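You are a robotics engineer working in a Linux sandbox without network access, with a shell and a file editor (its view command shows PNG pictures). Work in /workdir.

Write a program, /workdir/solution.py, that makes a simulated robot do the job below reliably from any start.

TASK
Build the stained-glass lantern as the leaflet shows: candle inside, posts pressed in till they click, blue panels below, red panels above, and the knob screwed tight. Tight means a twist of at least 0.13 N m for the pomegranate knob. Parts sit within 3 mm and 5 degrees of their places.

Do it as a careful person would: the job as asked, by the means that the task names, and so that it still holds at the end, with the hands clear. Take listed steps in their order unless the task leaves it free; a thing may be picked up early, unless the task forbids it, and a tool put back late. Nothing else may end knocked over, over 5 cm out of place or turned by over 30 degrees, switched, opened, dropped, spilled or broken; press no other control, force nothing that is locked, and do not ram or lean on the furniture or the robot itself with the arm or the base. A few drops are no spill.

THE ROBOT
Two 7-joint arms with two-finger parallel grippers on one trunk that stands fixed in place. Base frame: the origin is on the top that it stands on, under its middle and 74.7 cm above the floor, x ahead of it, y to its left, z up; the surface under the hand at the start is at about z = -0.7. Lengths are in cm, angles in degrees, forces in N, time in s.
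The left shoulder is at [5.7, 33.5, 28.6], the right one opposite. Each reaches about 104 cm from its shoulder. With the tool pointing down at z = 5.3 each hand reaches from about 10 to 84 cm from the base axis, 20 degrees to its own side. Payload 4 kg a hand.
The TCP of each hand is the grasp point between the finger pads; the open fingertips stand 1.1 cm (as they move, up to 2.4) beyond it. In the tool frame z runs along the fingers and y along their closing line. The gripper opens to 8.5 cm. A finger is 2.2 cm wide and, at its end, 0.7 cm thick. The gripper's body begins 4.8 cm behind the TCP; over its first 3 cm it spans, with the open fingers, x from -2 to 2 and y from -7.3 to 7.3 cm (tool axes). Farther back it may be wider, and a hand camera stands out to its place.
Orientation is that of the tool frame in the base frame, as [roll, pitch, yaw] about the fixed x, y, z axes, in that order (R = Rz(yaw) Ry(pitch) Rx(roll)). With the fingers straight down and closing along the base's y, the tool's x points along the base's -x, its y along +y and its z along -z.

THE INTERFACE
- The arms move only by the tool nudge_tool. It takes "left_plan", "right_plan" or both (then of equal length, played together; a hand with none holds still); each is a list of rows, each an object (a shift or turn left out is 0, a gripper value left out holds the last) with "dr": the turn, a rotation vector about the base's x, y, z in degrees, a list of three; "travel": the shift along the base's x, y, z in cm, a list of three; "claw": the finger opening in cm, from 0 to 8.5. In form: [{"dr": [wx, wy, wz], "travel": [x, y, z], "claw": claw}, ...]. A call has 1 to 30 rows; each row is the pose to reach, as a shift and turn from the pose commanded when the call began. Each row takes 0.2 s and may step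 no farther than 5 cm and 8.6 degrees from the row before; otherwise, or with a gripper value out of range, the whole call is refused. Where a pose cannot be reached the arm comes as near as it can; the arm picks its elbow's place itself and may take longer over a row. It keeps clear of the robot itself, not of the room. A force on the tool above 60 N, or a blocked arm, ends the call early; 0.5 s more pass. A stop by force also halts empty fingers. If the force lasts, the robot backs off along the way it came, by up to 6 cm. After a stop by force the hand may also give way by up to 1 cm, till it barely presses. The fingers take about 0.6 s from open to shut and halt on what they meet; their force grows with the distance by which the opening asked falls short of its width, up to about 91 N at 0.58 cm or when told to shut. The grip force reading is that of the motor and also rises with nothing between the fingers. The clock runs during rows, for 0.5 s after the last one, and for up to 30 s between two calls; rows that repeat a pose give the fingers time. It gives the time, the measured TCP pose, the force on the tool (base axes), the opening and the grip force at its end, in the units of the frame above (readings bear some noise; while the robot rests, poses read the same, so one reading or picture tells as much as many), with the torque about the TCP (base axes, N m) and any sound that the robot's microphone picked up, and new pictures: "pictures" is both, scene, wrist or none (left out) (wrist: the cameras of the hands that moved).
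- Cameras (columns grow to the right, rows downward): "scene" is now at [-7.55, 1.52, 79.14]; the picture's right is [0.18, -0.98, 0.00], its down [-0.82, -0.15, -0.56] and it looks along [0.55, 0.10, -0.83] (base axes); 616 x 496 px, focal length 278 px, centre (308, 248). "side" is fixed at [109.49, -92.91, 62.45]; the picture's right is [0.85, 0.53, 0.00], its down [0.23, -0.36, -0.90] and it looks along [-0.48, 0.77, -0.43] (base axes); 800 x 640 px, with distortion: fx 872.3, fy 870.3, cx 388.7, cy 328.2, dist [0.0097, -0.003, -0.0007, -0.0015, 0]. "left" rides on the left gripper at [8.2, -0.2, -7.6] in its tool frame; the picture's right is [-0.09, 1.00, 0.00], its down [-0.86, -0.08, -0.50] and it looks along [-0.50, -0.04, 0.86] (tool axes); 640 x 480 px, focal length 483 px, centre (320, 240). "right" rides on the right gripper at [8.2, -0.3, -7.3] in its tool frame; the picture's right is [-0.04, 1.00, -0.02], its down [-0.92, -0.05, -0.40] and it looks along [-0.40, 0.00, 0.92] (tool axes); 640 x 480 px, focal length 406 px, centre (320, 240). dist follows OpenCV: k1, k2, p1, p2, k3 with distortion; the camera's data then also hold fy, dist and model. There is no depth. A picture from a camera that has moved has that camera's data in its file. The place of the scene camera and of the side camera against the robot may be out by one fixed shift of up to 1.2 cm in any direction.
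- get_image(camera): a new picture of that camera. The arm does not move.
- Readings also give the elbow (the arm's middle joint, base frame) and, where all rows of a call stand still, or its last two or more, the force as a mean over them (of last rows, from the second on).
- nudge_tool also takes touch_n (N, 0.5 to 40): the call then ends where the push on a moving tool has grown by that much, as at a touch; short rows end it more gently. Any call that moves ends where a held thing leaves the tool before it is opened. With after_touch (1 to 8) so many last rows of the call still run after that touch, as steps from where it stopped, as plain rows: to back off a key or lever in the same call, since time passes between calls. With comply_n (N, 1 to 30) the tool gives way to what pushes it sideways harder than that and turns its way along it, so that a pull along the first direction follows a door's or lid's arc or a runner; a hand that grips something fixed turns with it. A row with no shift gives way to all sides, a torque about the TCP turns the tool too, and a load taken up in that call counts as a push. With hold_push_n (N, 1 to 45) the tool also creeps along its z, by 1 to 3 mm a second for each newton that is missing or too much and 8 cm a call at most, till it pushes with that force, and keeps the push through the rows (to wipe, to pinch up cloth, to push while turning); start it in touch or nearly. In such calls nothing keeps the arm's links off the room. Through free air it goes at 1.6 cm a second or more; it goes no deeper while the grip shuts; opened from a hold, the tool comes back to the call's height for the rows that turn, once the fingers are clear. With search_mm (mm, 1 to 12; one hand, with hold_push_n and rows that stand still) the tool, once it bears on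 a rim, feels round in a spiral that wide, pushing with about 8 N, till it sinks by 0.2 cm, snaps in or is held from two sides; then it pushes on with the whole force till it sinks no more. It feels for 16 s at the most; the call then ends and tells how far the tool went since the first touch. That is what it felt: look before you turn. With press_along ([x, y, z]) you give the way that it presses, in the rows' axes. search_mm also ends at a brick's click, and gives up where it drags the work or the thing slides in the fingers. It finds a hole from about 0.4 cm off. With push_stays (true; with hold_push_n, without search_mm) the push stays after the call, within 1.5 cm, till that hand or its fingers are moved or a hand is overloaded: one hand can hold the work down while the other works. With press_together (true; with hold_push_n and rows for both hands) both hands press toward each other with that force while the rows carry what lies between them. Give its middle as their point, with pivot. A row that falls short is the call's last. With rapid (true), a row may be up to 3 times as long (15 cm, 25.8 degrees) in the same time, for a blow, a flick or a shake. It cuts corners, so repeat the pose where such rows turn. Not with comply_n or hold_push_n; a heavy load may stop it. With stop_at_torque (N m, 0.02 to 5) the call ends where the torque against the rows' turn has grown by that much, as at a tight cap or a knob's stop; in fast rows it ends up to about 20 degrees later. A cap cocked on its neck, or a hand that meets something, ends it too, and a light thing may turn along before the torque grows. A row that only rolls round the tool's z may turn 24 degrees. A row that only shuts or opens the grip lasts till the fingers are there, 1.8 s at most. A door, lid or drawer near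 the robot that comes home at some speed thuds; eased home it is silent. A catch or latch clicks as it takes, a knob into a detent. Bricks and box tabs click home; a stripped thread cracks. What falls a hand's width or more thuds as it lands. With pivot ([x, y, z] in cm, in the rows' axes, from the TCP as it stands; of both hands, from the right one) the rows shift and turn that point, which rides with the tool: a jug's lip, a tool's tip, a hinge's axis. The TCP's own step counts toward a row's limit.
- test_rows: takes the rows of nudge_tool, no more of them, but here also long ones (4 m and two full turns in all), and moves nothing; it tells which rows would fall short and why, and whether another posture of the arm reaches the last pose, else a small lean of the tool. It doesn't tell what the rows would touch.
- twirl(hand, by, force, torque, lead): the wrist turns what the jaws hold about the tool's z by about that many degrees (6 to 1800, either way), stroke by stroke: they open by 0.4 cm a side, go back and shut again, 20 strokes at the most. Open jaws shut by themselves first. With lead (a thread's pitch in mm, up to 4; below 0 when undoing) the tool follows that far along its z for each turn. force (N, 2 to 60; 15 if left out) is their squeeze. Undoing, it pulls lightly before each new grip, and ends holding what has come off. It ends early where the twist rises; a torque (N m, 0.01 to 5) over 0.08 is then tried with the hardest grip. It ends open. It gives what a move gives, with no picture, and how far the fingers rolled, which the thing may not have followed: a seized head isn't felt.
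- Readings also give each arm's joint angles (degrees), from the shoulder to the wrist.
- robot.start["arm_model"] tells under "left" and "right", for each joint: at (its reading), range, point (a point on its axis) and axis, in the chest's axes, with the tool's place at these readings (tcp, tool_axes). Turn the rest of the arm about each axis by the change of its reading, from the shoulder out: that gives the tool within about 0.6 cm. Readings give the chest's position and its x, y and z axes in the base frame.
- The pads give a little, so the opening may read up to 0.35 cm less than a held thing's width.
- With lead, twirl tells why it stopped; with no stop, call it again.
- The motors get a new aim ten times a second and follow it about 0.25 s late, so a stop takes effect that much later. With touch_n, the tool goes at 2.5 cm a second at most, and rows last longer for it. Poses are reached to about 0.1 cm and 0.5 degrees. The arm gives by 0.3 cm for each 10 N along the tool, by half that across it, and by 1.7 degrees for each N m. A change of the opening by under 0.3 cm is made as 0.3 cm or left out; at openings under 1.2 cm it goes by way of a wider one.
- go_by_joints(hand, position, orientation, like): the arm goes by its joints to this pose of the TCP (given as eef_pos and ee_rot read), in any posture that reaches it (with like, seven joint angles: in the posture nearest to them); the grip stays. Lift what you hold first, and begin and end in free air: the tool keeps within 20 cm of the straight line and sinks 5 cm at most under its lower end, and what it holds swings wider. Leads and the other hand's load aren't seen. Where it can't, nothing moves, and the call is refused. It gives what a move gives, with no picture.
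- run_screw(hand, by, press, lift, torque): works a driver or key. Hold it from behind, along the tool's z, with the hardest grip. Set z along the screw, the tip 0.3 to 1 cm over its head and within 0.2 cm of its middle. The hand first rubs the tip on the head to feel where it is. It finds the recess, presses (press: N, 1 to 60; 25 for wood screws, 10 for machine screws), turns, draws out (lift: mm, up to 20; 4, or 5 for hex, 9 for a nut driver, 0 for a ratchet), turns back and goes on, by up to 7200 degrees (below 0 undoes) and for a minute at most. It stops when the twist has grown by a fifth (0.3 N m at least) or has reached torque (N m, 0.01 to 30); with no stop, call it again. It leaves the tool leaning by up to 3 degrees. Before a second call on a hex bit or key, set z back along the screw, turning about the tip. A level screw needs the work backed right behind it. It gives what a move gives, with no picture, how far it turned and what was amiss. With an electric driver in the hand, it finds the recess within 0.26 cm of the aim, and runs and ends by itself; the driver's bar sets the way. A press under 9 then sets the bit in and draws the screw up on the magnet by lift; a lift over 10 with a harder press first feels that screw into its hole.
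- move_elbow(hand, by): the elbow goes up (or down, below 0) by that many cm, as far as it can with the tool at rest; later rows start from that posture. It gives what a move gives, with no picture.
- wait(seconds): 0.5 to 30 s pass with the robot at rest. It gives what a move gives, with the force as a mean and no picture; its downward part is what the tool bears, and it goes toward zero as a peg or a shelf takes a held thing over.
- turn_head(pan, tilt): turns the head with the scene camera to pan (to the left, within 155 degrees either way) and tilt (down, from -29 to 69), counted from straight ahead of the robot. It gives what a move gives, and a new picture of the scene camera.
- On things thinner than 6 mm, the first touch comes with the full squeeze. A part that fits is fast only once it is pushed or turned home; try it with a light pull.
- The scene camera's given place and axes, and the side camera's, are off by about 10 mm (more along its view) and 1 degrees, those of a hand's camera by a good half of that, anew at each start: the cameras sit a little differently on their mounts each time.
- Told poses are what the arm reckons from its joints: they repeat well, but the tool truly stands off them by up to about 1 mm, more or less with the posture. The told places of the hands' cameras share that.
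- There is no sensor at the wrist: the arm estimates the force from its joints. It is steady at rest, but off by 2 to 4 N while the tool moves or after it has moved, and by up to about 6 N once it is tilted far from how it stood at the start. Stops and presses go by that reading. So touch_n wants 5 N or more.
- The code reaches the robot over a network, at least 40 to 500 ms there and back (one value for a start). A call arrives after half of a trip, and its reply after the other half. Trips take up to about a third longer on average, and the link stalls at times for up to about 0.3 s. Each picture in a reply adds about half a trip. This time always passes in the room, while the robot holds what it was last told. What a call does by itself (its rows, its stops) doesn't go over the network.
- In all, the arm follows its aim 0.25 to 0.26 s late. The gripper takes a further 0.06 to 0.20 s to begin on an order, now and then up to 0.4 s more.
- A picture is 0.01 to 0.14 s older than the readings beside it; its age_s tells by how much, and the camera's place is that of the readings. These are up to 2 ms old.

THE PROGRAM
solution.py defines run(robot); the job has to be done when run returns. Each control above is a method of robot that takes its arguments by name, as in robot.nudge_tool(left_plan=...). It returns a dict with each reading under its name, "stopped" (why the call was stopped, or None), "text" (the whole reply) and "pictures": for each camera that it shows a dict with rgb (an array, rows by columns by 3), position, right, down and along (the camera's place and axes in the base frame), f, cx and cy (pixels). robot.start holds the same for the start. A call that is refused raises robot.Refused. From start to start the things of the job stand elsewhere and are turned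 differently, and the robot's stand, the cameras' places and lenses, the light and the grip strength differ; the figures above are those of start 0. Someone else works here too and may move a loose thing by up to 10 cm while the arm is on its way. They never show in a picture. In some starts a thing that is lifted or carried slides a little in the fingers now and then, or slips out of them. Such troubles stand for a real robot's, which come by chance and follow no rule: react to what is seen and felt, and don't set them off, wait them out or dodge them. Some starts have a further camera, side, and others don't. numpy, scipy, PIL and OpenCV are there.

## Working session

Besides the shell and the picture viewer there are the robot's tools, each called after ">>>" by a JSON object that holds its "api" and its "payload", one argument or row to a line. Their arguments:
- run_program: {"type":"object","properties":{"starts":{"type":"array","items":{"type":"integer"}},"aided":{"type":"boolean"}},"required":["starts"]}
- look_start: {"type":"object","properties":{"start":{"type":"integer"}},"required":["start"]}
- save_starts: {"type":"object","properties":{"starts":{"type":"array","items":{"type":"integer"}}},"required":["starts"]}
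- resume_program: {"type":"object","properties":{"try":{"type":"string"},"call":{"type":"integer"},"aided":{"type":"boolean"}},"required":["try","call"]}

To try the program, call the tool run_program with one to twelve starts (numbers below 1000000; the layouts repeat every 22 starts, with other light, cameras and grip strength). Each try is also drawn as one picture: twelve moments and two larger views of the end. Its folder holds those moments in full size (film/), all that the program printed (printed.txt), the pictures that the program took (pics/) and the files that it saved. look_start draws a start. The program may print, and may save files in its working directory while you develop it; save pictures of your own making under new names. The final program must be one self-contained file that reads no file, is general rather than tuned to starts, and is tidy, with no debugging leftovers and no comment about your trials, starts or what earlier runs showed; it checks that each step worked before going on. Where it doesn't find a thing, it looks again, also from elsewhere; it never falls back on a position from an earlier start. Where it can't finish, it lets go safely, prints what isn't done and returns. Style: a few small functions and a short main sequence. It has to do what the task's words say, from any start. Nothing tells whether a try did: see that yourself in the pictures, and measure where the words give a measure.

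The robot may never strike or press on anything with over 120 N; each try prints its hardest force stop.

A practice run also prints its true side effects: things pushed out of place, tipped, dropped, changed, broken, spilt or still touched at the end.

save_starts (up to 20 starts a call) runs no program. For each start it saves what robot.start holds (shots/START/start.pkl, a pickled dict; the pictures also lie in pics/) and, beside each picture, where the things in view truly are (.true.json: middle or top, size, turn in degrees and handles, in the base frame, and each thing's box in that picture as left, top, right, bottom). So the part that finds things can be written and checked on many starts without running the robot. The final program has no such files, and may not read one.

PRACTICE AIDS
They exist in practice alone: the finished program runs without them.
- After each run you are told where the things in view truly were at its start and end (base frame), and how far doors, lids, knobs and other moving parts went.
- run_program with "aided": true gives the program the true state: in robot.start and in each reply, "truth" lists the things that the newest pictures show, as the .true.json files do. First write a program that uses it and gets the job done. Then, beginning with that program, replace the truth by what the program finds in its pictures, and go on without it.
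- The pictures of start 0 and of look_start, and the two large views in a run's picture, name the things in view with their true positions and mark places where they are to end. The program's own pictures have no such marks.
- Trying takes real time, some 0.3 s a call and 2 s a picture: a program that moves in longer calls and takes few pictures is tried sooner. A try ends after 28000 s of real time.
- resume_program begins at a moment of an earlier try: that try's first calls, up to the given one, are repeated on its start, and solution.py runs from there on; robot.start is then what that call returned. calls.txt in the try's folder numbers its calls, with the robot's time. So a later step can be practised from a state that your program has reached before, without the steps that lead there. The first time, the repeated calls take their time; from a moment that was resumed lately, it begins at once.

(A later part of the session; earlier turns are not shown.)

>>> {"api": "run_program", "payload": {
  "starts": [127,128,129,130,132,137,138,140],
  "aided": true
}}

```text
start 127: the program ran to its end; ended at 1477 s after 614 calls; force stops 0; side effects: none; picture: runs/039_start127/film.png
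truly, at the start (base frame, cm): lantern base middle [50.3, 0.5, 1.2], turned -159.0 degrees; lantern candle middle [30.7, 34.8, 3.0], turned 84.0 degrees; blue lattice panel middle [66.9, -22.5, 3.8], turned -93.0 degrees; red lattice panel middle [65.0, -34.1, 3.8], turned -111.0 degrees; cross rail middle [34.7, -20.8, 0.3], turned -141.0 degrees; blue lattice panel middle [53.1, -32.9, 3.8], turned -88.0 degrees; red lattice panel middle [61.7, -22.7, 3.8], turned -93.0 degrees; cross rail middle [48.5, -43.4, 0.3], turned 9.0 degrees; blue lattice panel middle [56.5, -22.5, 3.8], turned -95.0 degrees; red lattice panel middle [57.7, -33.6, 3.8], turned -95.0 degrees; cross rail middle [42.9, -33.6, 1.1], turned -133.0 degrees; blue lattice panel middle [50.9, -18.3, 3.8], turned -99.0 degrees; red lattice panel middle [61.8, -34.6, 3.8], turned -96.0 degrees; cross rail middle [20.3, -25.7, 0.3], turned -157.0 degrees; top frame middle [53.8, 25.7, 1.1], turned -167.0 degrees; lantern roof middle [57.0, 40.0, 3.6], turned -100.0 degrees
truly, at the end (base frame, cm): lantern base middle [50.2, 0.6, 1.2], turned -162.0 degrees; lantern candle middle [50.2, 0.6, 3.5], turned 108.0 degrees; blue lattice panel middle [54.8, 2.1, 5.9], turned -72.0 degrees; red lattice panel middle [48.7, 5.2, 13.7], turned -162.0 degrees; cross rail middle [51.7, -4.1, 9.8], turned -162.0 degrees; blue lattice panel middle [45.5, -1.0, 5.9], turned -72.0 degrees; red lattice panel middle [45.5, -1.0, 13.7], turned -72.0 degrees; cross rail middle [45.5, -0.9, 9.8], turned 108.0 degrees; blue lattice panel middle [51.7, -4.2, 5.9], turned -162.0 degrees; red lattice panel middle [51.7, -4.1, 13.7], turned -162.0 degrees; cross rail middle [54.9, 2.0, 9.8], turned -72.0 degrees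; blue lattice panel middle [48.6, 5.3, 5.9], turned -162.0 degrees; red lattice panel middle [54.9, 2.1, 13.7], turned -72.0 degrees; cross rail middle [48.6, 5.2, 9.8], turned -162.0 degrees; top frame middle [50.2, 0.6, 17.7], turned 107.0 degrees; lantern roof middle [50.2, 0.6, 20.6], turned -164.0 degrees
The lantern is built.
calls 614 wall 2289

start 128: the program ran to its end; ended at 2049 s after 916 calls; force stops 0; side effects: lantern left was pushed out of place; picture: runs/039_start128/film.png
truly, at the start (base frame, cm): lantern base middle [56.0, -0.1, 0.9], turned -180.0 degrees; lantern candle middle [39.7, 31.1, 2.7], turned 20.0 degrees; blue lattice panel middle [68.5, -18.5, 3.5], turned -89.0 degrees; red lattice panel middle [63.1, -18.6, 3.5], turned -89.0 degrees; cross rail middle [39.0, -21.0, 0.0], turned -101.0 degrees; blue lattice panel middle [68.6, -31.6, 3.5], turned -89.0 degrees; red lattice panel middle [55.5, -19.9, 3.5], turned 95.0 degrees; cross rail middle [39.2, -39.7, 0.0], turned -98.0 degrees; blue lattice panel middle [63.3, -31.6, 3.5], turned 91.0 degrees; red lattice panel middle [50.5, -17.5, 3.5], turned -85.0 degrees; cross rail middle [48.8, -42.5, 0.0], turned 165.0 degrees; blue lattice panel middle [59.9, -30.7, 3.5], turned -93.0 degrees; red lattice panel middle [54.2, -31.3, 3.5], turned -82.0 degrees; cross rail middle [37.1, -32.1, 0.4], turned 178.0 degrees; top frame middle [60.3, 25.8, 0.8], turned -44.0 degrees; lantern roof middle [63.6, 43.8, 3.3], turned 59.0 degrees
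truly, at the end (base frame, cm): lantern base middle [49.3, 3.7, 0.9], turned -179.0 degrees; lantern candle middle [49.3, 3.7, 3.3], turned -12.0 degrees; blue lattice panel middle [71.3, -17.9, -0.3], turned -89.0 degrees; red lattice panel middle [54.5, -12.3, 5.5], turned -87.0 degrees; cross rail middle [38.9, -20.8, 0.0], turned -101.0 degrees; blue lattice panel middle [54.3, 3.8, 5.7], turned -89.0 degrees; red lattice panel middle [36.1, -29.5, 1.7], turned 162.0 degrees; cross rail middle [37.2, -39.7, 0.0], turned -64.0 degrees; blue lattice panel middle [49.2, 8.7, 5.7], turned 1.0 degrees; red lattice panel middle [54.6, -31.1, 0.6], turned 6.0 degrees; cross rail middle [48.8, -42.5, 0.0], turned 165.0 degrees; blue lattice panel middle [49.5, -1.3, 5.7], turned -179.0 degrees; red lattice panel middle [38.4, -32.1, 1.1], turned -76.0 degrees; cross rail middle [27.6, -26.2, 0.0], turned 180.0 degrees; top frame middle [60.3, 25.8, 0.8], turned -44.0 degrees; lantern roof middle [63.6, 43.8, 3.3], turned 59.0 degrees
Looking again: a part slipped from the right hand
Looking again: the lantern is not where it was
Looking again: no blue panel is found where a hand can take it
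Looking again: the blue panel is not where it was
Looking again: no blue panel is found where a hand can take it
Looking again: no blue panel is found where a hand can take it
Looking again: no blue panel is found where a hand can take it
Looking again: the blue panel is not where it was
Looking again: no blue panel is found where a hand can take it
Not done: blue panel, rail, red panel, frame, roof, knob
calls 916 wall 3608

start 129: the program ran to its end; ended at 1546 s after 653 calls; force stops 0; side effects: none; picture: runs/039_start129/film.png
truly, at the start (base frame, cm): lantern base middle [49.5, -14.3, 0.5], turned 74.0 degrees; lantern candle middle [48.3, 6.9, 2.3], turned -36.0 degrees; blue lattice panel middle [64.7, -51.4, 3.2], turned -92.0 degrees; red lattice panel middle [66.6, -38.9, 3.2], turned -97.0 degrees; cross rail middle [40.1, -33.7, 0.4], turned 100.0 degrees; blue lattice panel middle [53.9, -51.0, 3.2], turned 88.0 degrees; red lattice panel middle [61.5, -50.6, 3.2], turned -107.0 degrees; cross rail middle [41.0, -57.6, 0.4], turned -179.0 degrees; blue lattice panel middle [46.7, -52.2, 3.2], turned 96.0 degrees; red lattice panel middle [47.6, -37.7, 3.2], turned -90.0 degrees; cross rail middle [25.6, -48.8, -0.4], turned -44.0 degrees; blue lattice panel middle [59.8, -38.0, 3.2], turned 87.0 degrees; red lattice panel middle [52.0, -38.4, 3.2], turned 89.0 degrees; cross rail middle [38.1, -42.6, 0.4], turned 169.0 degrees; top frame middle [65.4, 1.3, 0.4], turned 32.0 degrees; lantern roof middle [63.7, 25.4, 2.9], turned 73.0 degrees
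truly, at the end (base frame, cm): lantern base middle [49.5, -14.3, 0.5], turned 61.0 degrees; lantern candle middle [49.5, -14.3, 2.9], turned -173.0 degrees; blue lattice panel middle [53.9, -16.7, 5.3], turned 61.0 degrees; red lattice panel middle [51.9, -9.9, 13.3], turned 151.0 degrees; cross rail middle [53.9, -16.7, 9.3], turned -119.0 degrees; blue lattice panel middle [47.1, -18.8, 5.3], turned 151.0 degrees; red lattice panel middle [47.1, -18.7, 13.3], turned 151.0 degrees; cross rail middle [45.1, -11.8, 9.3], turned -119.0 degrees; blue lattice panel middle [45.1, -11.8, 5.3], turned 61.0 degrees; red lattice panel middle [45.1, -11.8, 13.3], turned 61.0 degrees; cross rail middle [47.1, -18.7, 9.3], turned -29.0 degrees; blue lattice panel middle [51.9, -9.9, 5.3], turned -29.0 degrees; red lattice panel middle [53.9, -16.7, 13.3], turned 61.0 degrees; cross rail middle [52.0, -9.9, 9.3], turned 151.0 degrees; top frame middle [49.5, -14.3, 17.4], turned -30.0 degrees; lantern roof middle [49.5, -14.3, 20.4], turned 59.0 degrees
Looking again: a part slipped from the right hand
The lantern is built.
calls 653 wall 2354

start 130: the program ran to its end; ended at 1842 s after 763 calls; force stops 0; side effects: none; picture: runs/039_start130/film.png
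truly, at the start (base frame, cm): lantern base middle [42.0, -4.4, 1.1], turned -83.0 degrees; lantern candle middle [37.8, 23.9, 2.9], turned 180.0 degrees; blue lattice panel middle [52.5, -39.1, 3.7], turned -90.0 degrees; red lattice panel middle [58.8, -25.2, 3.7], turned 95.0 degrees; cross rail middle [43.4, -37.2, 1.0], turned -61.0 degrees; blue lattice panel middle [68.0, -36.0, 3.7], turned 97.0 degrees; red lattice panel middle [47.2, -26.8, 3.7], turned 84.0 degrees; cross rail middle [27.1, -46.7, 0.2], turned -31.0 degrees; blue lattice panel middle [57.7, -37.9, 3.7], turned -79.0 degrees; red lattice panel middle [56.1, -26.3, 3.7], turned 98.0 degrees; cross rail middle [28.1, -32.4, 0.2], turned -43.0 degrees; blue lattice panel middle [63.0, -36.9, 3.7], turned -89.0 degrees; red lattice panel middle [66.8, -24.5, 3.7], turned -90.0 degrees; cross rail middle [44.1, -45.9, 1.0], turned -112.0 degrees; top frame middle [56.9, 13.9, 1.0], turned -43.0 degrees; lantern roof middle [61.4, 38.6, 3.5], turned 179.0 degrees
truly, at the end (base frame, cm): lantern base middle [41.9, -4.4, 1.1], turned -88.0 degrees; lantern candle middle [41.9, -4.4, 3.4], turned -156.0 degrees; blue lattice panel middle [46.8, -4.2, 5.8], turned 92.0 degrees; red lattice panel middle [37.0, -4.5, 13.4], turned 92.0 degrees; cross rail middle [46.8, -4.2, 9.6], turned 92.0 degrees; blue lattice panel middle [42.0, -9.2, 5.8], turned -178.0 degrees; red lattice panel middle [42.1, -9.2, 13.4], turned 2.0 degrees; cross rail middle [37.0, -4.6, 9.6], turned 92.0 degrees; blue lattice panel middle [41.8, 0.5, 5.8], turned 2.0 degrees; red lattice panel middle [41.8, 0.5, 13.4], turned 2.0 degrees; cross rail middle [42.1, -9.2, 9.6], turned 2.0 degrees; blue lattice panel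 middle [37.1, -4.5, 5.8], turned -88.0 degrees; red lattice panel middle [46.8, -4.2, 13.4], turned -88.0 degrees; cross rail middle [41.8, 0.5, 9.6], turned -178.0 degrees; top frame middle [41.9, -4.4, 17.4], turned -89.0 degrees; lantern roof middle [41.9, -4.4, 20.3], turned 90.0 degrees
Looking again: the hand missed the rail
The lantern is built.
calls 763 wall 2978

start 132: the program ran to its end; ended at 1445 s after 587 calls; force stops 0; side effects: none; picture: runs/039_start132/film.png
truly, at the start (base frame, cm): lantern base middle [57.4, 6.8, 0.7], turned 35.0 degrees; lantern candle middle [30.4, 42.4, 1.7], turned -156.0 degrees; blue lattice panel middle [64.3, -15.7, 3.3], turned -88.0 degrees; red lattice panel middle [48.7, -25.9, 3.3], turned 82.0 degrees; cross rail middle [43.3, -12.1, 0.6], turned -54.0 degrees; blue lattice panel middle [59.4, -14.3, 3.3], turned -100.0 degrees; red lattice panel middle [61.5, -26.4, 3.3], turned -94.0 degrees; cross rail middle [25.4, -21.5, -0.1], turned 96.0 degrees; blue lattice panel middle [64.3, -28.3, 3.3], turned 82.0 degrees; red lattice panel middle [50.5, -13.3, 3.3], turned -98.0 degrees; cross rail middle [32.6, -11.0, -0.1], turned 95.0 degrees; blue lattice panel middle [51.7, -28.2, 3.3], turned -96.0 degrees; red lattice panel middle [55.5, -15.8, 3.3], turned -98.0 degrees; cross rail middle [30.0, -23.4, -0.1], turned 112.0 degrees; top frame middle [59.3, 33.9, 0.7], turned -14.0 degrees; lantern roof middle [61.8, 52.6, 2.8], turned 136.0 degrees
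truly, at the end (base frame, cm): lantern base middle [46.0, 8.0, 0.7], turned -4.0 degrees; lantern candle middle [46.0, 8.0, 3.1], turned 129.0 degrees; blue lattice panel middle [50.9, 7.6, 5.4], turned -94.0 degrees; red lattice panel middle [46.4, 12.9, 13.1], turned -4.0 degrees; cross rail middle [50.9, 7.7, 9.3], turned 86.0 degrees; blue lattice panel middle [41.1, 8.4, 5.4], turned -95.0 degrees; red lattice panel middle [41.1, 8.3, 13.1], turned -94.0 degrees; cross rail middle [45.7, 3.1, 9.3], turned 176.0 degrees; blue lattice panel middle [46.3, 12.9, 5.4], turned -4.0 degrees; red lattice panel middle [50.9, 7.7, 13.1], turned -94.0 degrees; cross rail middle [41.1, 8.3, 9.3], turned 86.0 degrees; blue lattice panel middle [45.6, 3.1, 5.4], turned 176.0 degrees; red lattice panel middle [45.7, 3.1, 13.1], turned 176.0 degrees; cross rail middle [46.4, 12.9, 9.3], turned 176.0 degrees; top frame middle [46.0, 8.0, 17.1], turned -95.0 degrees; lantern roof middle [46.0, 8.0, 20.1], turned 84.0 degrees
The lantern is built.
calls 587 wall 2174

start 137: the program ran to its end; ended at 1810 s after 714 calls; force stops 0; side effects: none; picture: runs/039_start137/film.png
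truly, at the start (base frame, cm): lantern base middle [56.1, -8.0, 1.4], turned 176.0 degrees; lantern candle middle [36.7, 39.2, 3.3], turned 138.0 degrees; blue lattice panel middle [49.2, -27.5, 4.2], turned -104.0 degrees; red lattice panel middle [63.5, -42.1, 4.2], turned -87.0 degrees; cross rail middle [23.2, -35.5, 0.5], turned 117.0 degrees; blue lattice panel middle [46.8, -43.0, 4.2], turned -87.0 degrees; red lattice panel middle [57.9, -42.4, 4.2], turned -87.0 degrees; cross rail middle [34.6, -38.0, 1.3], turned 103.0 degrees; blue lattice panel middle [50.5, -41.5, 4.2], turned -86.0 degrees; red lattice panel middle [61.2, -27.3, 4.2], turned -84.0 degrees; cross rail middle [24.9, -47.0, 0.5], turned -82.0 degrees; blue lattice panel middle [43.7, -27.9, 4.2], turned 101.0 degrees; red lattice panel middle [55.7, -29.9, 4.2], turned -91.0 degrees; cross rail middle [37.5, -28.5, 1.3], turned -104.0 degrees; top frame middle [56.5, 13.3, 1.4], turned 120.0 degrees; lantern roof middle [62.7, 36.7, 3.9], turned 38.0 degrees
truly, at the end (base frame, cm): lantern base middle [56.0, -8.1, 1.4], turned 170.0 degrees; lantern candle middle [56.0, -8.1, 3.9], turned -13.0 degrees; blue lattice panel middle [61.2, -9.0, 6.4], turned -100.0 degrees; red lattice panel middle [61.2, -8.9, 14.6], turned 80.0 degrees; cross rail middle [50.9, -7.2, 10.5], turned -100.0 degrees; blue lattice panel middle [50.9, -7.2, 6.4], turned 80.0 degrees; red lattice panel middle [56.9, -2.9, 14.6], turned -10.0 degrees; cross rail middle [55.2, -13.2, 10.5], turned 170.0 degrees; blue lattice panel middle [56.9, -2.9, 6.4], turned -10.0 degrees; red lattice panel middle [55.2, -13.2, 14.6], turned 170.0 degrees; cross rail middle [56.9, -3.0, 10.5], turned -10.0 degrees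; blue lattice panel middle [55.1, -13.2, 6.4], turned -10.0 degrees; red lattice panel middle [50.9, -7.2, 14.6], turned -100.0 degrees; cross rail middle [61.1, -8.9, 10.5], turned -100.0 degrees; top frame middle [56.0, -8.1, 18.8], turned 169.0 degrees; lantern roof middle [56.0, -8.1, 21.9], turned -11.0 degrees
The lantern is built.
calls 714 wall 2748

start 138: the program ran to its end; ended at 1610 s after 694 calls; force stops 0; side effects: none; picture: runs/039_start138/film.png
truly, at the start (base frame, cm): lantern base middle [56.9, -11.1, 0.6], turned -100.0 degrees; lantern candle middle [47.6, 32.2, 2.4], turned 30.0 degrees; blue lattice panel middle [68.7, -32.1, 3.3], turned -98.0 degrees; red lattice panel middle [58.1, -30.7, 3.3], turned 84.0 degrees; cross rail middle [38.9, -32.9, -0.2], turned 97.0 degrees; blue lattice panel middle [59.5, -42.8, 3.3], turned -112.0 degrees; red lattice panel middle [62.4, -44.5, 3.3], turned -100.0 degrees; cross rail middle [46.9, -31.2, 0.5], turned 79.0 degrees; blue lattice panel middle [52.0, -42.6, 3.3], turned -100.0 degrees; red lattice panel middle [62.5, -32.1, 3.3], turned -105.0 degrees; cross rail middle [43.3, -53.4, -0.2], turned 23.0 degrees; blue lattice panel middle [52.0, -30.4, 3.3], turned -106.0 degrees; red lattice panel middle [69.8, -43.8, 3.3], turned 91.0 degrees; cross rail middle [42.7, -39.7, 0.5], turned -98.0 degrees; top frame middle [60.5, 13.0, 0.6], turned -113.0 degrees; lantern roof middle [69.2, 26.8, 3.0], turned -147.0 degrees
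truly, at the end (base frame, cm): lantern base middle [56.8, -11.1, 0.6], turned -102.0 degrees; lantern candle middle [56.8, -11.1, 3.0], turned 76.0 degrees; blue lattice panel middle [61.6, -12.1, 5.4], turned -102.0 degrees; red lattice panel middle [52.0, -10.0, 13.1], turned 78.0 degrees; cross rail middle [52.1, -10.0, 9.2], turned -102.0 degrees; blue lattice panel middle [52.0, -10.1, 5.4], turned -102.0 degrees; red lattice panel middle [57.8, -6.2, 13.1], turned 168.0 degrees; cross rail middle [57.8, -6.3, 9.2], turned -12.0 degrees; blue lattice panel middle [55.7, -15.9, 5.4], turned 168.0 degrees; red lattice panel middle [55.8, -15.9, 13.1], turned 168.0 degrees; cross rail middle [55.8, -15.9, 9.2], turned -12.0 degrees; blue lattice panel middle [57.8, -6.3, 5.4], turned 168.0 degrees; red lattice panel middle [61.6, -12.1, 13.1], turned -102.0 degrees; cross rail middle [61.6, -12.1, 9.2], turned -102.0 degrees; top frame middle [56.8, -11.1, 17.1], turned -103.0 degrees; lantern roof middle [56.8, -11.1, 20.0], turned 166.0 degrees
The lantern is built.
calls 694 wall 2535

start 140: the program ran to its end; ended at 2244 s after 1040 calls; force stops 0; side effects: none; picture: runs/039_start140/film.png
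truly, at the start (base frame, cm): lantern base middle [53.7, 5.6, 0.7], turned -96.0 degrees; lantern candle middle [30.5, 24.9, 1.8], turned 151.0 degrees; blue lattice panel middle [47.2, -26.9, 3.4], turned 94.0 degrees; red lattice panel middle [57.1, -13.1, 3.4], turned -86.0 degrees; cross rail middle [16.9, -20.8, -0.1], turned 55.0 degrees; blue lattice panel middle [63.4, -25.8, 3.4], turned -86.0 degrees; red lattice panel middle [49.6, -15.0, 3.4], turned -97.0 degrees; cross rail middle [41.5, -32.6, 0.6], turned -174.0 degrees; blue lattice panel middle [52.6, -26.6, 3.4], turned 94.0 degrees; red lattice panel middle [44.2, -13.7, 3.4], turned -74.0 degrees; cross rail middle [16.8, -30.1, -0.1], turned 13.0 degrees; blue lattice panel middle [56.0, -26.0, 3.4], turned 87.0 degrees; red lattice panel middle [60.5, -14.4, 3.4], turned 107.0 degrees; cross rail middle [36.2, -10.0, 0.6], turned 52.0 degrees; top frame middle [57.0, 29.6, 0.7], turned 37.0 degrees; lantern roof middle [51.0, 47.0, 3.2], turned -6.0 degrees
truly, at the end (base frame, cm): lantern base middle [42.0, 8.0, 0.7], turned -95.0 degrees; lantern candle middle [42.0, 8.0, 3.1], turned 173.0 degrees; blue lattice panel middle [47.1, 7.6, 5.6], turned 85.0 degrees; red lattice panel middle [47.0, 7.5, 13.5], turned -95.0 degrees; cross rail middle [37.0, 8.5, 9.5], turned 85.0 degrees; blue lattice panel middle [42.5, 13.0, 5.6], turned 175.0 degrees; red lattice panel middle [42.5, 13.0, 13.5], turned 175.0 degrees; cross rail middle [42.5, 13.0, 9.5], turned 175.0 degrees; blue lattice panel middle [37.0, 8.4, 5.6], turned 85.0 degrees; red lattice panel middle [41.6, 2.9, 13.5], turned 175.0 degrees; cross rail middle [41.6, 2.9, 9.5], turned -5.0 degrees; blue lattice panel middle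 [41.5, 3.0, 5.6], turned -5.0 degrees; red lattice panel middle [37.1, 8.5, 13.5], turned 85.0 degrees; cross rail middle [47.1, 7.5, 9.5], turned 85.0 degrees; top frame middle [42.0, 7.9, 17.6], turned -5.0 degrees; lantern roof middle [42.0, 7.9, 20.6], turned -95.0 degrees
Looking again: the hand missed the candle
Looking again: a part slipped from the right hand
Looking again: a part slipped from the left hand
Looking again: no knob is found where a hand can take it
Looking again: no knob is found where a hand can take it
Looking again: no knob is found where a hand can take it
Looking again: no knob is found where a hand can take it
Looking again: no knob is found where a hand can take it
Looking again: no knob is found where a hand can take it
Not done: knob
calls 1040 wall 3339
```

```bash
cd /workdir; ls runs | tail -12; wc -l src/*; grep -E "plan |TROUBLE in adv|review" runs/039_start128/log.txt | sed -E 's/review \[[0-9, ]+\]/review/' | cut -c1-260 | head -80
```

```text
038_start122
038_start123
038_start125
038_start126
039_start127
039_start128
039_start129
039_start130
039_start132
039_start137
039_start138
039_start140
   80 src/10_geometry.py
  144 src/20_shapes.py
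  150 src/25_parts.py
  105 src/30_vision.py
  117 src/35_find.py
   32 src/37_heights.py
  151 src/40_arm.py
   72 src/45_calibrate.py
  227 src/50_table.py
  212 src/60_plan.py
  353 src/70_job.py
 1643 total
 79  490   plan left base RELAY grasp [0.00 4.11 3.82] y-0.0 t0.0 open 6.8 from [56.04 -0.14 -0.54] y0.3 t0.0 to [50.00 2.00 -0.54] y0.3 t0.0
 92  521   plan left candle SEAT grasp [-0.31 0.00 4.98] y180.0 t10.0 open 5.5 from [39.77 31.13 0.19] y-176.2 t0.0 to [50.00 2.00 0.75] y150.3 t0.0
114  565   plan left post SEAT grasp [0.00 0.00 15.47] y180.0 t0.0 open 3.9 from [48.14 20.55 0.19] y179.3 t0.0 to [54.97 -3.11 1.03] y-179.8 t0.0
139  626   plan left post SEAT grasp [0.00 0.00 15.47] y180.0 t0.0 open 3.9 from [48.19 27.30 0.19] y179.5 t0.0 to [54.85 6.92 1.03] y180.0 t0.0
164  683   plan left post SEAT grasp [0.30 0.00 15.47] y180.0 t0.0 open 3.9 from [45.82 35.62 0.19] y-170.1 t0.0 to [44.79 -2.82 1.03] y89.2 t0.0
189  745   plan left post SEAT grasp [0.00 0.00 15.47] y180.0 t0.0 open 3.9 from [48.80 37.97 0.19] y-161.4 t0.0 to [44.72 7.24 1.03] y179.5 t0.0
215  810   plan right blue panel SEAT grasp [0.00 0.00 4.00] y180.0 t0.0 open 2.5 from [68.51 -18.53 3.54] y-89.4 t0.0 to [54.60 2.17 5.65] y-90.4 t0.0
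222  822   TROUBLE in advance a part slipped from the right hand
269  968   review missing {} base [49.52 2.29 -0.54] y-0.4 t0.0 [('blue panel', '[68.74 -17.90 3.55] y90.7 t4.6')]
273 1000   plan right blue panel SEAT grasp [0.00 0.00 4.00] y180.0 t0.0 open 2.5 from [68.66 -31.58 3.54] y-89.4 t0.0 to [54.52 2.26 5.65] y-90.4 t0.0
296 1058   plan right blue panel SEAT grasp [0.00 0.00 4.00] y180.0 t0.0 open 2.5 from [63.29 -31.61 3.54] y-89.0 t0.0 to [49.57 7.25 5.65] y179.6 t0.0
319 1118   plan right blue panel SEAT grasp [0.00 0.00 4.00] y180.0 t0.0 open 2.5 from [59.91 -30.70 3.54] y-92.7 t0.0 to [49.47 -2.73 5.65] y179.7 t0.0
342 1173   plan right blue panel SEAT grasp [0.00 0.00 4.00] y180.0 t0.0 open 2.5 from [68.73 -17.90 3.54] y-89.3 t4.9 to [44.49 2.32 5.65] y-90.4 t0.0
366 1255   TROUBLE in advance the lantern is not where it was
409 1546   review missing {'red panel': 3} base [49.48 3.65 -0.54] y1.0 t0.0 [('rail', '[27.75 -26.13 0.35] y177.3 t6.1')]
453 1953   review missing {} base [49.43 3.66 -0.54] y1.0 t0.0 [('blue panel', '[71.35 -17.86 0.43] y90.5 t90.0'), ('red panel', '[35.93 -24.10 2.25] y146.0 t86.5'), ('red panel', '[38.53 -32.01 1.12] y102.6 t88.9'), ('rail', '[37.27 -39.81 0.08] y116.1 t85.8'
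453 1954   TROUBLE in advance no blue panel is found where a hand can take it
502 2159   review missing {'red panel': 1} base [49.34 3.72 -0.54] y1.2 t0.0 [('blue panel', '[35.43 -19.30 2.26] y95.1 t87.6')]
539 2333   review missing {'red panel': 1} base [49.45 3.64 -0.54] y0.9 t0.0 []
544 2376   plan left blue panel RELAY HANDOVER grasp [1.52 1.50 0.00] y180.0 t90.0 open 7.5 from [35.39 -19.33 2.22] y95.0 t89.2 to [54.00 -24.00 3.54] y180.0 t0.0
577 2479   TROUBLE in advance the blue panel is not where it was
624 2665   review missing {'blue panel': 1} base [49.35 3.71 -0.54] y1.1 t0.0 [('red panel', '[36.12 -29.52 1.89] y162.1 t83.7'), ('red panel', '[54.61 -31.19 0.68] y5.7 t72.0')]
664 2823   review missing {} base [49.40 3.67 -0.54] y1.1 t0.0 [('blue panel', '[71.36 -17.98 0.43] y90.9 t90.0')]
669 2855   TROUBLE in advance no blue panel is found where a hand can take it
716 2988   review missing {'blue panel': 1} base [49.35 3.73 -0.54] y1.1 t0.0 []
753 3125   review missing {} base [49.43 3.66 -0.54] y1.0 t0.0 [('blue panel', '[71.34 -17.93 0.43] y90.8 t90.0')]
758 3155   TROUBLE in advance no blue panel is found where a hand can take it
806 3263   review missing {} base [49.34 3.70 -0.54] y1.1 t0.0 [('blue panel', '[71.33 -17.94 0.43] y90.8 t90.0')]
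810 3289   TROUBLE in advance no blue panel is found where a hand can take it
857 3426   review missing {} base [49.34 3.70 -0.54] y1.1 t0.0 [('blue panel', '[50.09 11.76 5.77] y2.6 t15.2')]
862 3457   TROUBLE in advance the blue panel is not where it was
910 3572   review missing {} base [49.47 3.61 -0.54] y1.1 t0.0 [('blue panel', '[71.34 -17.66 0.60] y90.7 t88.6')]
915 3603   TROUBLE in advance no blue panel is found where a hand can take it
```

```bash
cd /workdir; cat src/70_job.py
```

```text
# ---------------------------------------------------------------- the job

SEARCH = np.vstack([np.zeros((2, 3)), ring(0.12, 0, n=4), rect(0.13, 0.13, 0), ring(0.28, 0, n=4)])
PUSHES = {"candle": (15, 28, 40), "post": (18, 28, 40, 40), "frame": (15, 28), "roof": (15, 28), "knob": ()}
LEAD = 0.125  # the pitch of the knob's thread
TIGHT = 0.2  # N m that must be felt on the knob; this leaves room for the reading's error
PATIENCE = 15  # mishaps after which the job is given up


class Builder:
    """Both arms at work."""

    def __init__(self, robot):
        self.robot, self.arms = robot, [Arm(robot, "left"), Arm(robot, "right")]
        for arm in self.arms:
            arm.unwind()
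        (left, right), bases, sizes = zip(*map(calibrate, self.arms))
        self.table = Table(placed(bases[0], np.mean(bases, 0)[:3, 3]), np.mean(sizes), self.arms)
        self.table.take_stock(left, right)
        self.spot, self.shifts = self.table.base, cycle((5, 0, -3))

    def nearest_first(self, T):
        return sorted(self.arms, key=lambda arm: norm(T[:3, 3] - arm.shoulder))

    def park(self, but=None):
        for arm in self.arms:
            if arm is not but and not arm.held and not near(arm.pose, arm.home, 1, 5):
                arm.travel(arm.home, self.table.heights())

    def go(self, arm, T, claw=None):
        self.park(but=arm)
        arm.travel(T, self.table.heights(), claw)

    # looking

    def views_from(self, arm, choices):
        """One picture for each list of tool poses, from the first of them that the hand can take."""
        views, heights, hand = [], self.table.heights(), hand_points(8.5)
        for poses in choices:
            for T in poses:
                clear = arm.reaches(T) and heights.gap(heights.roomy, apply(T, hand)) > 0.9
                if clear and any(arm.route(start, T, heights, 8.5, None) for start in (arm.pose, arm.home)):
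                    with suppress(Trouble):
                        self.go(arm, T, 8.5)
                        views.append(arm.look())
                    break
        return views

    def close_views(self, part, hold):
        """Pictures from both sides of a hold, if possible from where nothing hides the part."""
        ways = list(product(((7, 0), (4.5, 0), (2, 0), (2, -15), (0, -25), (-2, -15)), (8, 12, 16)))
        tool = hold.tool
        if part.kind.name == "knob" and part.fallen:  # its tilt shows best from above
            tool = placed(pose(turn=swing(tool[:3, 2], -UP)) @ tool, part.middle)
        sides = ([tool @ pose((0, side * y, -back), (side * roll, 0, 0)) for (y, roll), back in ways] for side in (1, -1))
        return self.views_from(hold.arm, [sorted(poses, key=lambda T: self.table.hidden(part, T @ hold.arm.mount)) for poses in sides])

    def inspect(self, part, hold):
        """Sees from close by exactly where a part is."""
        views = self.close_views(part, hold)
        for _ in range(3):
            seen, score = self.table.refit(part, views, part.poses_nearby(), (8, 6, 4, 3, 2))
            if score < (0.36 if part.kind.name in ROUND_PARTS else 0.47):
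                self.table.loose.remove(part)
                raise Trouble(f"the {part.kind.name} is not where it was")
            part.pose = seen.pose

    def sight(self, arm, T):
        """Sees, from two places near T, where the lantern stands and how the part sits in the hand; tells if that was clear."""
        held, views = arm.held, [arm.look_from(pose(aside) @ T) for aside in ((0.7, 0.8, 1.5), (0, 0, 0))]
        moved, score = slip(held, views)
        if clear := score > 0.27:
            held.pose = moved @ held.pose
        hidden = fingers(arm.width) + [apply(held.pose, piece) for piece in held.kind.shape.pieces]
        if self.table.refit_lantern([view.mask_out(hidden) for view in views]) <= SEEN:
            raise Trouble("the lantern is not where it was")
        return clear

    def examine(self, holder, viewer, tool):
        """Sees from behind this tool pose where the part in the other hand is."""
        held, afar = holder.held, tool @ pose(-15 * UP)
        self.go(viewer, afar, 8.5)
        T, score = seen_in_hand(holder, [viewer.look_from(afar @ pose((0, y, 0))) for y in (4, -4)])
        viewer.move(afar)
        before, now = held.pose, squared(held.pose, inv(holder.pose) @ T)
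        if score > 0.4 and not near(before, now, 0.3, 1.5):
            held.pose = now
        if score <= 0.4 or not near(before, now, 2.5, 12):
            raise Trouble(f"the {held.kind.name} sits askew in the hand")
        return T

    def show(self, holder):
        """Holds a part out for the other hand to look at it from the side."""
        viewer = next(arm for arm in self.arms if arm is not holder)
        out, facing = (pose(MEETING, (-45 * arm.side, 0, 0)) @ yawed(180) @ DOWN for arm in (holder, viewer))
        holder.move(raised(holder.pose, 3), 1)
        if holder.held.kind.name != "knob":  # the fingers would hide it
            self.go(holder, out @ pose(-holder.held.middle))
            self.examine(holder, viewer, facing @ pose(-3 * UP))

    def check_seat(self, part, hold, short):
        """Sees that a part which was let go is in its place. Short is how far above it the hand felt it stop."""
        views = self.close_views(part, hold)
        self.table.refit_lantern(views, added=[Thing(part.kind, self.table.fastened)])  # a push may have shifted it
        seat = self.table.base @ self.table.fastened
        T, score = fit(self.table.screened(part, seat), seat, views, (.03, .03, .3, .5, .5, .3))
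        proud = apply(T - seat, part.kind.shape.points)[:, 2].max()
        if score < 0.3 or proud > (0.28 if short > 0.28 else 0.5):
            raise Trouble(f"the {part.kind.name} does not sit in its place")
        self.table.build_in(part, seat)

    def views_around(self, arm):
        overhead = [arm.over(z * UP, 180 + twist) for z, twist in product((30, 36, 42), (0, 60, -60))]
        return self.views_from(arm, [pose((*self.spot[:2, 3], 0), lean) @ overhead for lean in ring(18, 0, n=6)])

    def look_again(self):
        """Looks at the half of the table where a mishap was and at its place from all round; if need be, at the other half."""
        views = []
        for arm, standards in zip(self.nearest_first(self.spot), [(CERTAIN, SURE, SURE), (CERTAIN, LIKELY, DOUBTFUL)]):
            self.park()
            arm.unwind()
            views += survey(arm, next(self.shifts))
            arm.unwind()
            if found := self.table.find_lantern(views):
                views += self.views_around(arm)
                self.table.review(views, standards)
                if all(self.table.missing(kind) <= 0 for kind in self.table.to_do()):
                    break
        if not found:
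            raise Trouble("the lantern is not found")
        if len(self.table.built) == 1 and remoteness(self.arms, self.table.base) > REACH + 1:
            self.table.loose.append(Thing(self.table.built.pop().kind, self.table.base))

    # handling

    def grasp(self, hold, part):
        """Closes in and grips."""
        arm, grasp, kind = hold.arm, hold.grasp, part.kind
        by_edges = grasp.width > 6
        arm.move(hold.tool @ pose(-0.1 * by_edges * UP), 0.5, touch_n=7)
        if (inv(hold.tool) @ arm.pose)[2, 3] < -0.25 or not near(arm.pose, hold.tool, 0.7, 2):
            raise Trouble(f"the hand met something on its way to the {kind.name}")
        if by_edges:  # the fingertips have to bear on what a panel lies on, but only at the last, or they would drag it
            arm.grip(grasp.width + 0.25)
            arm.move(hold.tool @ pose(0.45 * UP), 0.2, touch_n=6)
            arm.grip(grasp.width - 0.15)
        arm.grip(max(grasp.width - 0.7, 0))  # no farther, so that fingers which miss do not sweep things along
        if abs(arm.width - grasp.width) > 0.3 or arm.reply[arm.name + "_gripper_force"] < 10:
            raise Trouble(f"the hand missed the {kind.name}")
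        arm.grip(0)
        arm.held = Thing(kind, squared(inv(grasp.pose), inv(arm.pose) @ placed(hold.pose, part.pose[:3, 3])))

    def pick(self, part, hold):
        self.go(hold.arm, hold.tool @ BACK, hold.grasp.opening)
        self.grasp(hold, part)
        self.table.loose.remove(part)
        hold.arm.move(raised(hold.arm.pose, 2.5), 0.9)

    def release(self, hold):
        hold.arm.held = None
        hold.arm.grip(hold.grasp.opening)
        hold.arm.move(hold.arm.pose @ BACK, 1.5)

    def hand_over(self, giver, taker):
        self.go(giver.arm, giver.pose @ inv(giver.arm.held.pose))
        taker.pose = self.examine(giver.arm, taker.arm, taker.tool) @ inv(giver.pose) @ taker.pose
        taker.arm.grip(taker.grasp.opening)
        self.grasp(taker, Thing(giver.arm.held.kind, taker.pose))
        self.release(giver)
        giver.arm.move(giver.arm.pose @ BACK @ BACK)

    def set_down(self, part, hold):
        T = hold.pose @ inv(hold.arm.held.pose)
        self.go(hold.arm, raised(T, 2))
        hold.arm.lower(T, 2)
        self.release(hold)
        self.table.loose.insert(0, Thing(part.kind, self.table.settled(part.kind, hold.pose), part.redness))

    def put_back(self, part, hold):
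        """Puts a part down, however it sits in the hand: where it came from, or else on a free place."""
        with suppress(Trouble):
            self.show(hold.arm)
        if held := hold.arm.held:
            planner, grasps = Planner([hold.arm], self.table, part), (replace(hold.grasp, pose=inv(held.pose)), hold.grasp)
            for grasp, places in product(grasps, ([part.pose], self.table.free_places(part)[:60])):
                for goal in planner.holds([Hold(hold.arm, grasp, part.pose)], places):
                    held.pose = inv(grasp.pose)
                    return self.set_down(part, goal)

    def slide(self, part, plan):
        arm, above = plan.start.arm, raised(plan.start.tool, 0.3)
        self.go(arm, above @ BACK, plan.start.grasp.opening)
        arm.move(above, 0.5, touch_n=6)
        if plan.sliding is DRAG:
            arm.lower(raised(above, -1), 1)
        arm.move(pose((plan.goal.pose - part.pose)[:3, 3] * [1, 1, 0]) @ arm.pose, 0.25, **plan.sliding)
        arm.move(arm.pose @ BACK, 1.5)
        part.pose = plan.goal.pose

    def press(self, arm, T):
        """Pushes the held part toward T with growing force till it is home; gives the height left."""
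        name = arm.held.kind.name
        for force in PUSHES.get(name, (12,)):
            if "snap" in arm.heard or name != "post" and (arm.pose - T)[2, 3] < 0.15:
                break
            arm.move(raised(arm.pose, -3.4), 0.15, touch_n=force)
        return (arm.pose - T)[2, 3]

    def insert(self, hold):
        """Lowers the part into its seat, trying a little to the side where it meets a rim; gives the height left."""
        arm, kind, seat = hold.arm, hold.arm.held.kind, inv(self.table.base) @ hold.pose
        inside = min(1.2, kind.entry - 0.35)

        def tool(aside=(0, 0, 0)):
            return hold.pose @ pose(aside) @ inv(arm.held.pose)

        for attempts, aside in enumerate(SEARCH):
            self.go(arm, raised(tool(), kind.entry + 2 * HOVER))
            if self.sight(arm, raised(tool(), kind.entry + HOVER)) or attempts:  # by then the other hand has seen the part
                hold.pose, arm.heard = self.table.base @ seat, ""
                arm.move(raised(tool(aside), kind.entry + 0.7))
                short = arm.lower(tool(aside), kind.entry + 0.7)
                if short < (kind.entry + 0.15 if kind.name == "candle" else inside):  # it may be tight from the very mouth
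                    short = self.press(arm, tool(aside))
                if short < inside and (kind.name != "post" or "snap" in arm.heard):
                    return short
                arm.move(raised(tool(aside), kind.entry + HOVER), 1)
            self.show(arm)
        raise Trouble(f"the {kind.name} would not go in")

    def tighten(self, arm):
        """Twists the knob on, a little more each time, and tells whether the torque that it bore was enough."""
        for angle, depth in ((4, 0), (6, 0), (8, 0.1), (10, 0.1)):
            arm.grip(0)
            arm.follow([raised(arm.pose, -depth) @ yawed(min(a, angle)) for a in np.arange(0, angle + 1, 0.4)])
            loaded = arm.torque
            arm.grip(4)
            if loaded - arm.torque > TIGHT:
                return True
        return False

    def screw_knob(self, hold, short):
        """Runs the knob down its thread, setting the hand back on its axis after each turn."""
        arm, T, roll = hold.arm, hold.pose @ inv(hold.arm.held.pose), hold.arm.joints[6]
        arm.held = None
        for _ in range(14):
            arm.read(self.robot.twirl(hand=arm.name, by=360, force=15, lead=10 * LEAD, torque=TIGHT))
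            short, stopped = short - LEAD * arm.reply["fingers rolled"] / 360, arm.reply["stopped"]
            if arm.width < 1:
                break
            arm.roll_to(roll)
            arm.move(raised(T, max(short, -0.1)), 1)
            if (stopped or short < -0.3) and self.tighten(arm):
                return short
        raise Trouble("the knob did not come tight")

    def seat(self, part, hold):
        short = self.insert(hold)
        part.pose = raised(hold.pose, short)
        self.table.loose.append(part)
        if part.kind.name == "knob":
            short = self.screw_knob(hold, short)
        self.table.fastened = inv(self.table.base) @ hold.pose
        self.release(hold)
        self.check_seat(part, hold, short)

    def carry_out(self, part, plan):
        """Follows a plan. After a mishap empty hands draw back, and a part that is still held is put down."""
        if plan.sliding:
            return self.slide(part, plan)
        try:
            self.pick(part, plan.start)
            if plan.meeting:
                self.hand_over(*plan.meeting)
            if plan.seated:
                self.seat(part, plan.goal)
            else:
                self.set_down(part, plan.goal)
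        except Trouble:
            self.spot = max(self.arms, key=lambda arm: norm((arm.pose - arm.home)[:3, 3])).pose
            holds = {hold.arm: hold for hold in (plan.goal, plan.start)}.values()
            for hold in sorted(holds, key=lambda hold: bool(hold.arm.held)):
                hold.grasp.cost += 0.4  # so that a grasp which keeps failing gives way to another
                if hold.arm.held:
                    self.put_back(part, hold)
                else:
                    self.release(hold)
            raise

    def let_go(self):
        """Lowers whatever is still held onto what is under it."""
        for arm in self.arms:
            if arm.held:
                arm.held = None
                arm.move(raised(arm.pose, self.table.level - arm.pose[2, 3]), 0.5, touch_n=6)
                arm.grip(min(arm.width + 1.5, 8.5))
                arm.move(arm.pose @ BACK, 1.5)

    def next_move(self, parts):
        """A part and a plan: to seat one of these parts, to move one to a better place, or to clear one's neighbour."""
        planner = cache(lambda part: Planner(self.nearest_first(part.pose), self.table, part))
        methods = Planner.to_seat, Planner.to_seat_by_other_hand, Planner.to_better_place, Planner.free
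        for method, part in chain(product(methods, parts), zip(cycle([Planner.out_of_the_way]), self.table.neighbours(parts))):
            if plan := method(planner(part)):
                return part, plan
        for part in parts:  # they may have been seen wrongly
            self.spot = part.pose
            self.table.loose.remove(part)
        raise Trouble(f"no {self.table.to_do()[0].name} is found where a hand can take it")

    def advance(self, kind):
        """Makes one move toward seating a part of this kind."""
        parts = [part for part in self.table.loose if part.kind is kind]
        parts = [part for part in parts if not part.doubtful] or parts
        if kind.name == "base" and parts and remoteness(self.arms, parts[0].pose) < REACH:
            self.table.base = parts[0].pose
            return self.table.build_in(parts[0], parts[0].pose)
        part, plan = self.next_move(parts)
        for arm in self.arms:
            if abs(arm.joints[2]) > 50:  # the upper arm winds itself up little by little
                arm.unwind()
        self.spot = part.pose
        self.inspect(part, plan.start)
        self.carry_out(*self.next_move([part] if part in parts else parts))

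    def build(self):
        mishaps, unsure = 0, False
        for _ in range(80):
            try:
                if unsure:
                    self.look_again()
                if not self.table.to_do() or mishaps > PATIENCE:
                    break
                self.advance(self.table.to_do()[0])
                unsure = False
            except (Trouble, self.robot.Refused) as trouble:
                print("Looking again:", trouble)
                mishaps, unsure = mishaps + 1, mishaps < PATIENCE
                self.let_go()


def run(robot):
    builder = None
    try:
        builder = Builder(robot)
        builder.build()
        builder.park()
    except (Trouble, robot.Refused) as trouble:
        print("Stopped:", trouble)
    undone = [kind.name for kind in builder.table.to_do()] if builder else STEPS
    print("Not done: " + ", ".join(undone) if undone else "The lantern is built.")
```

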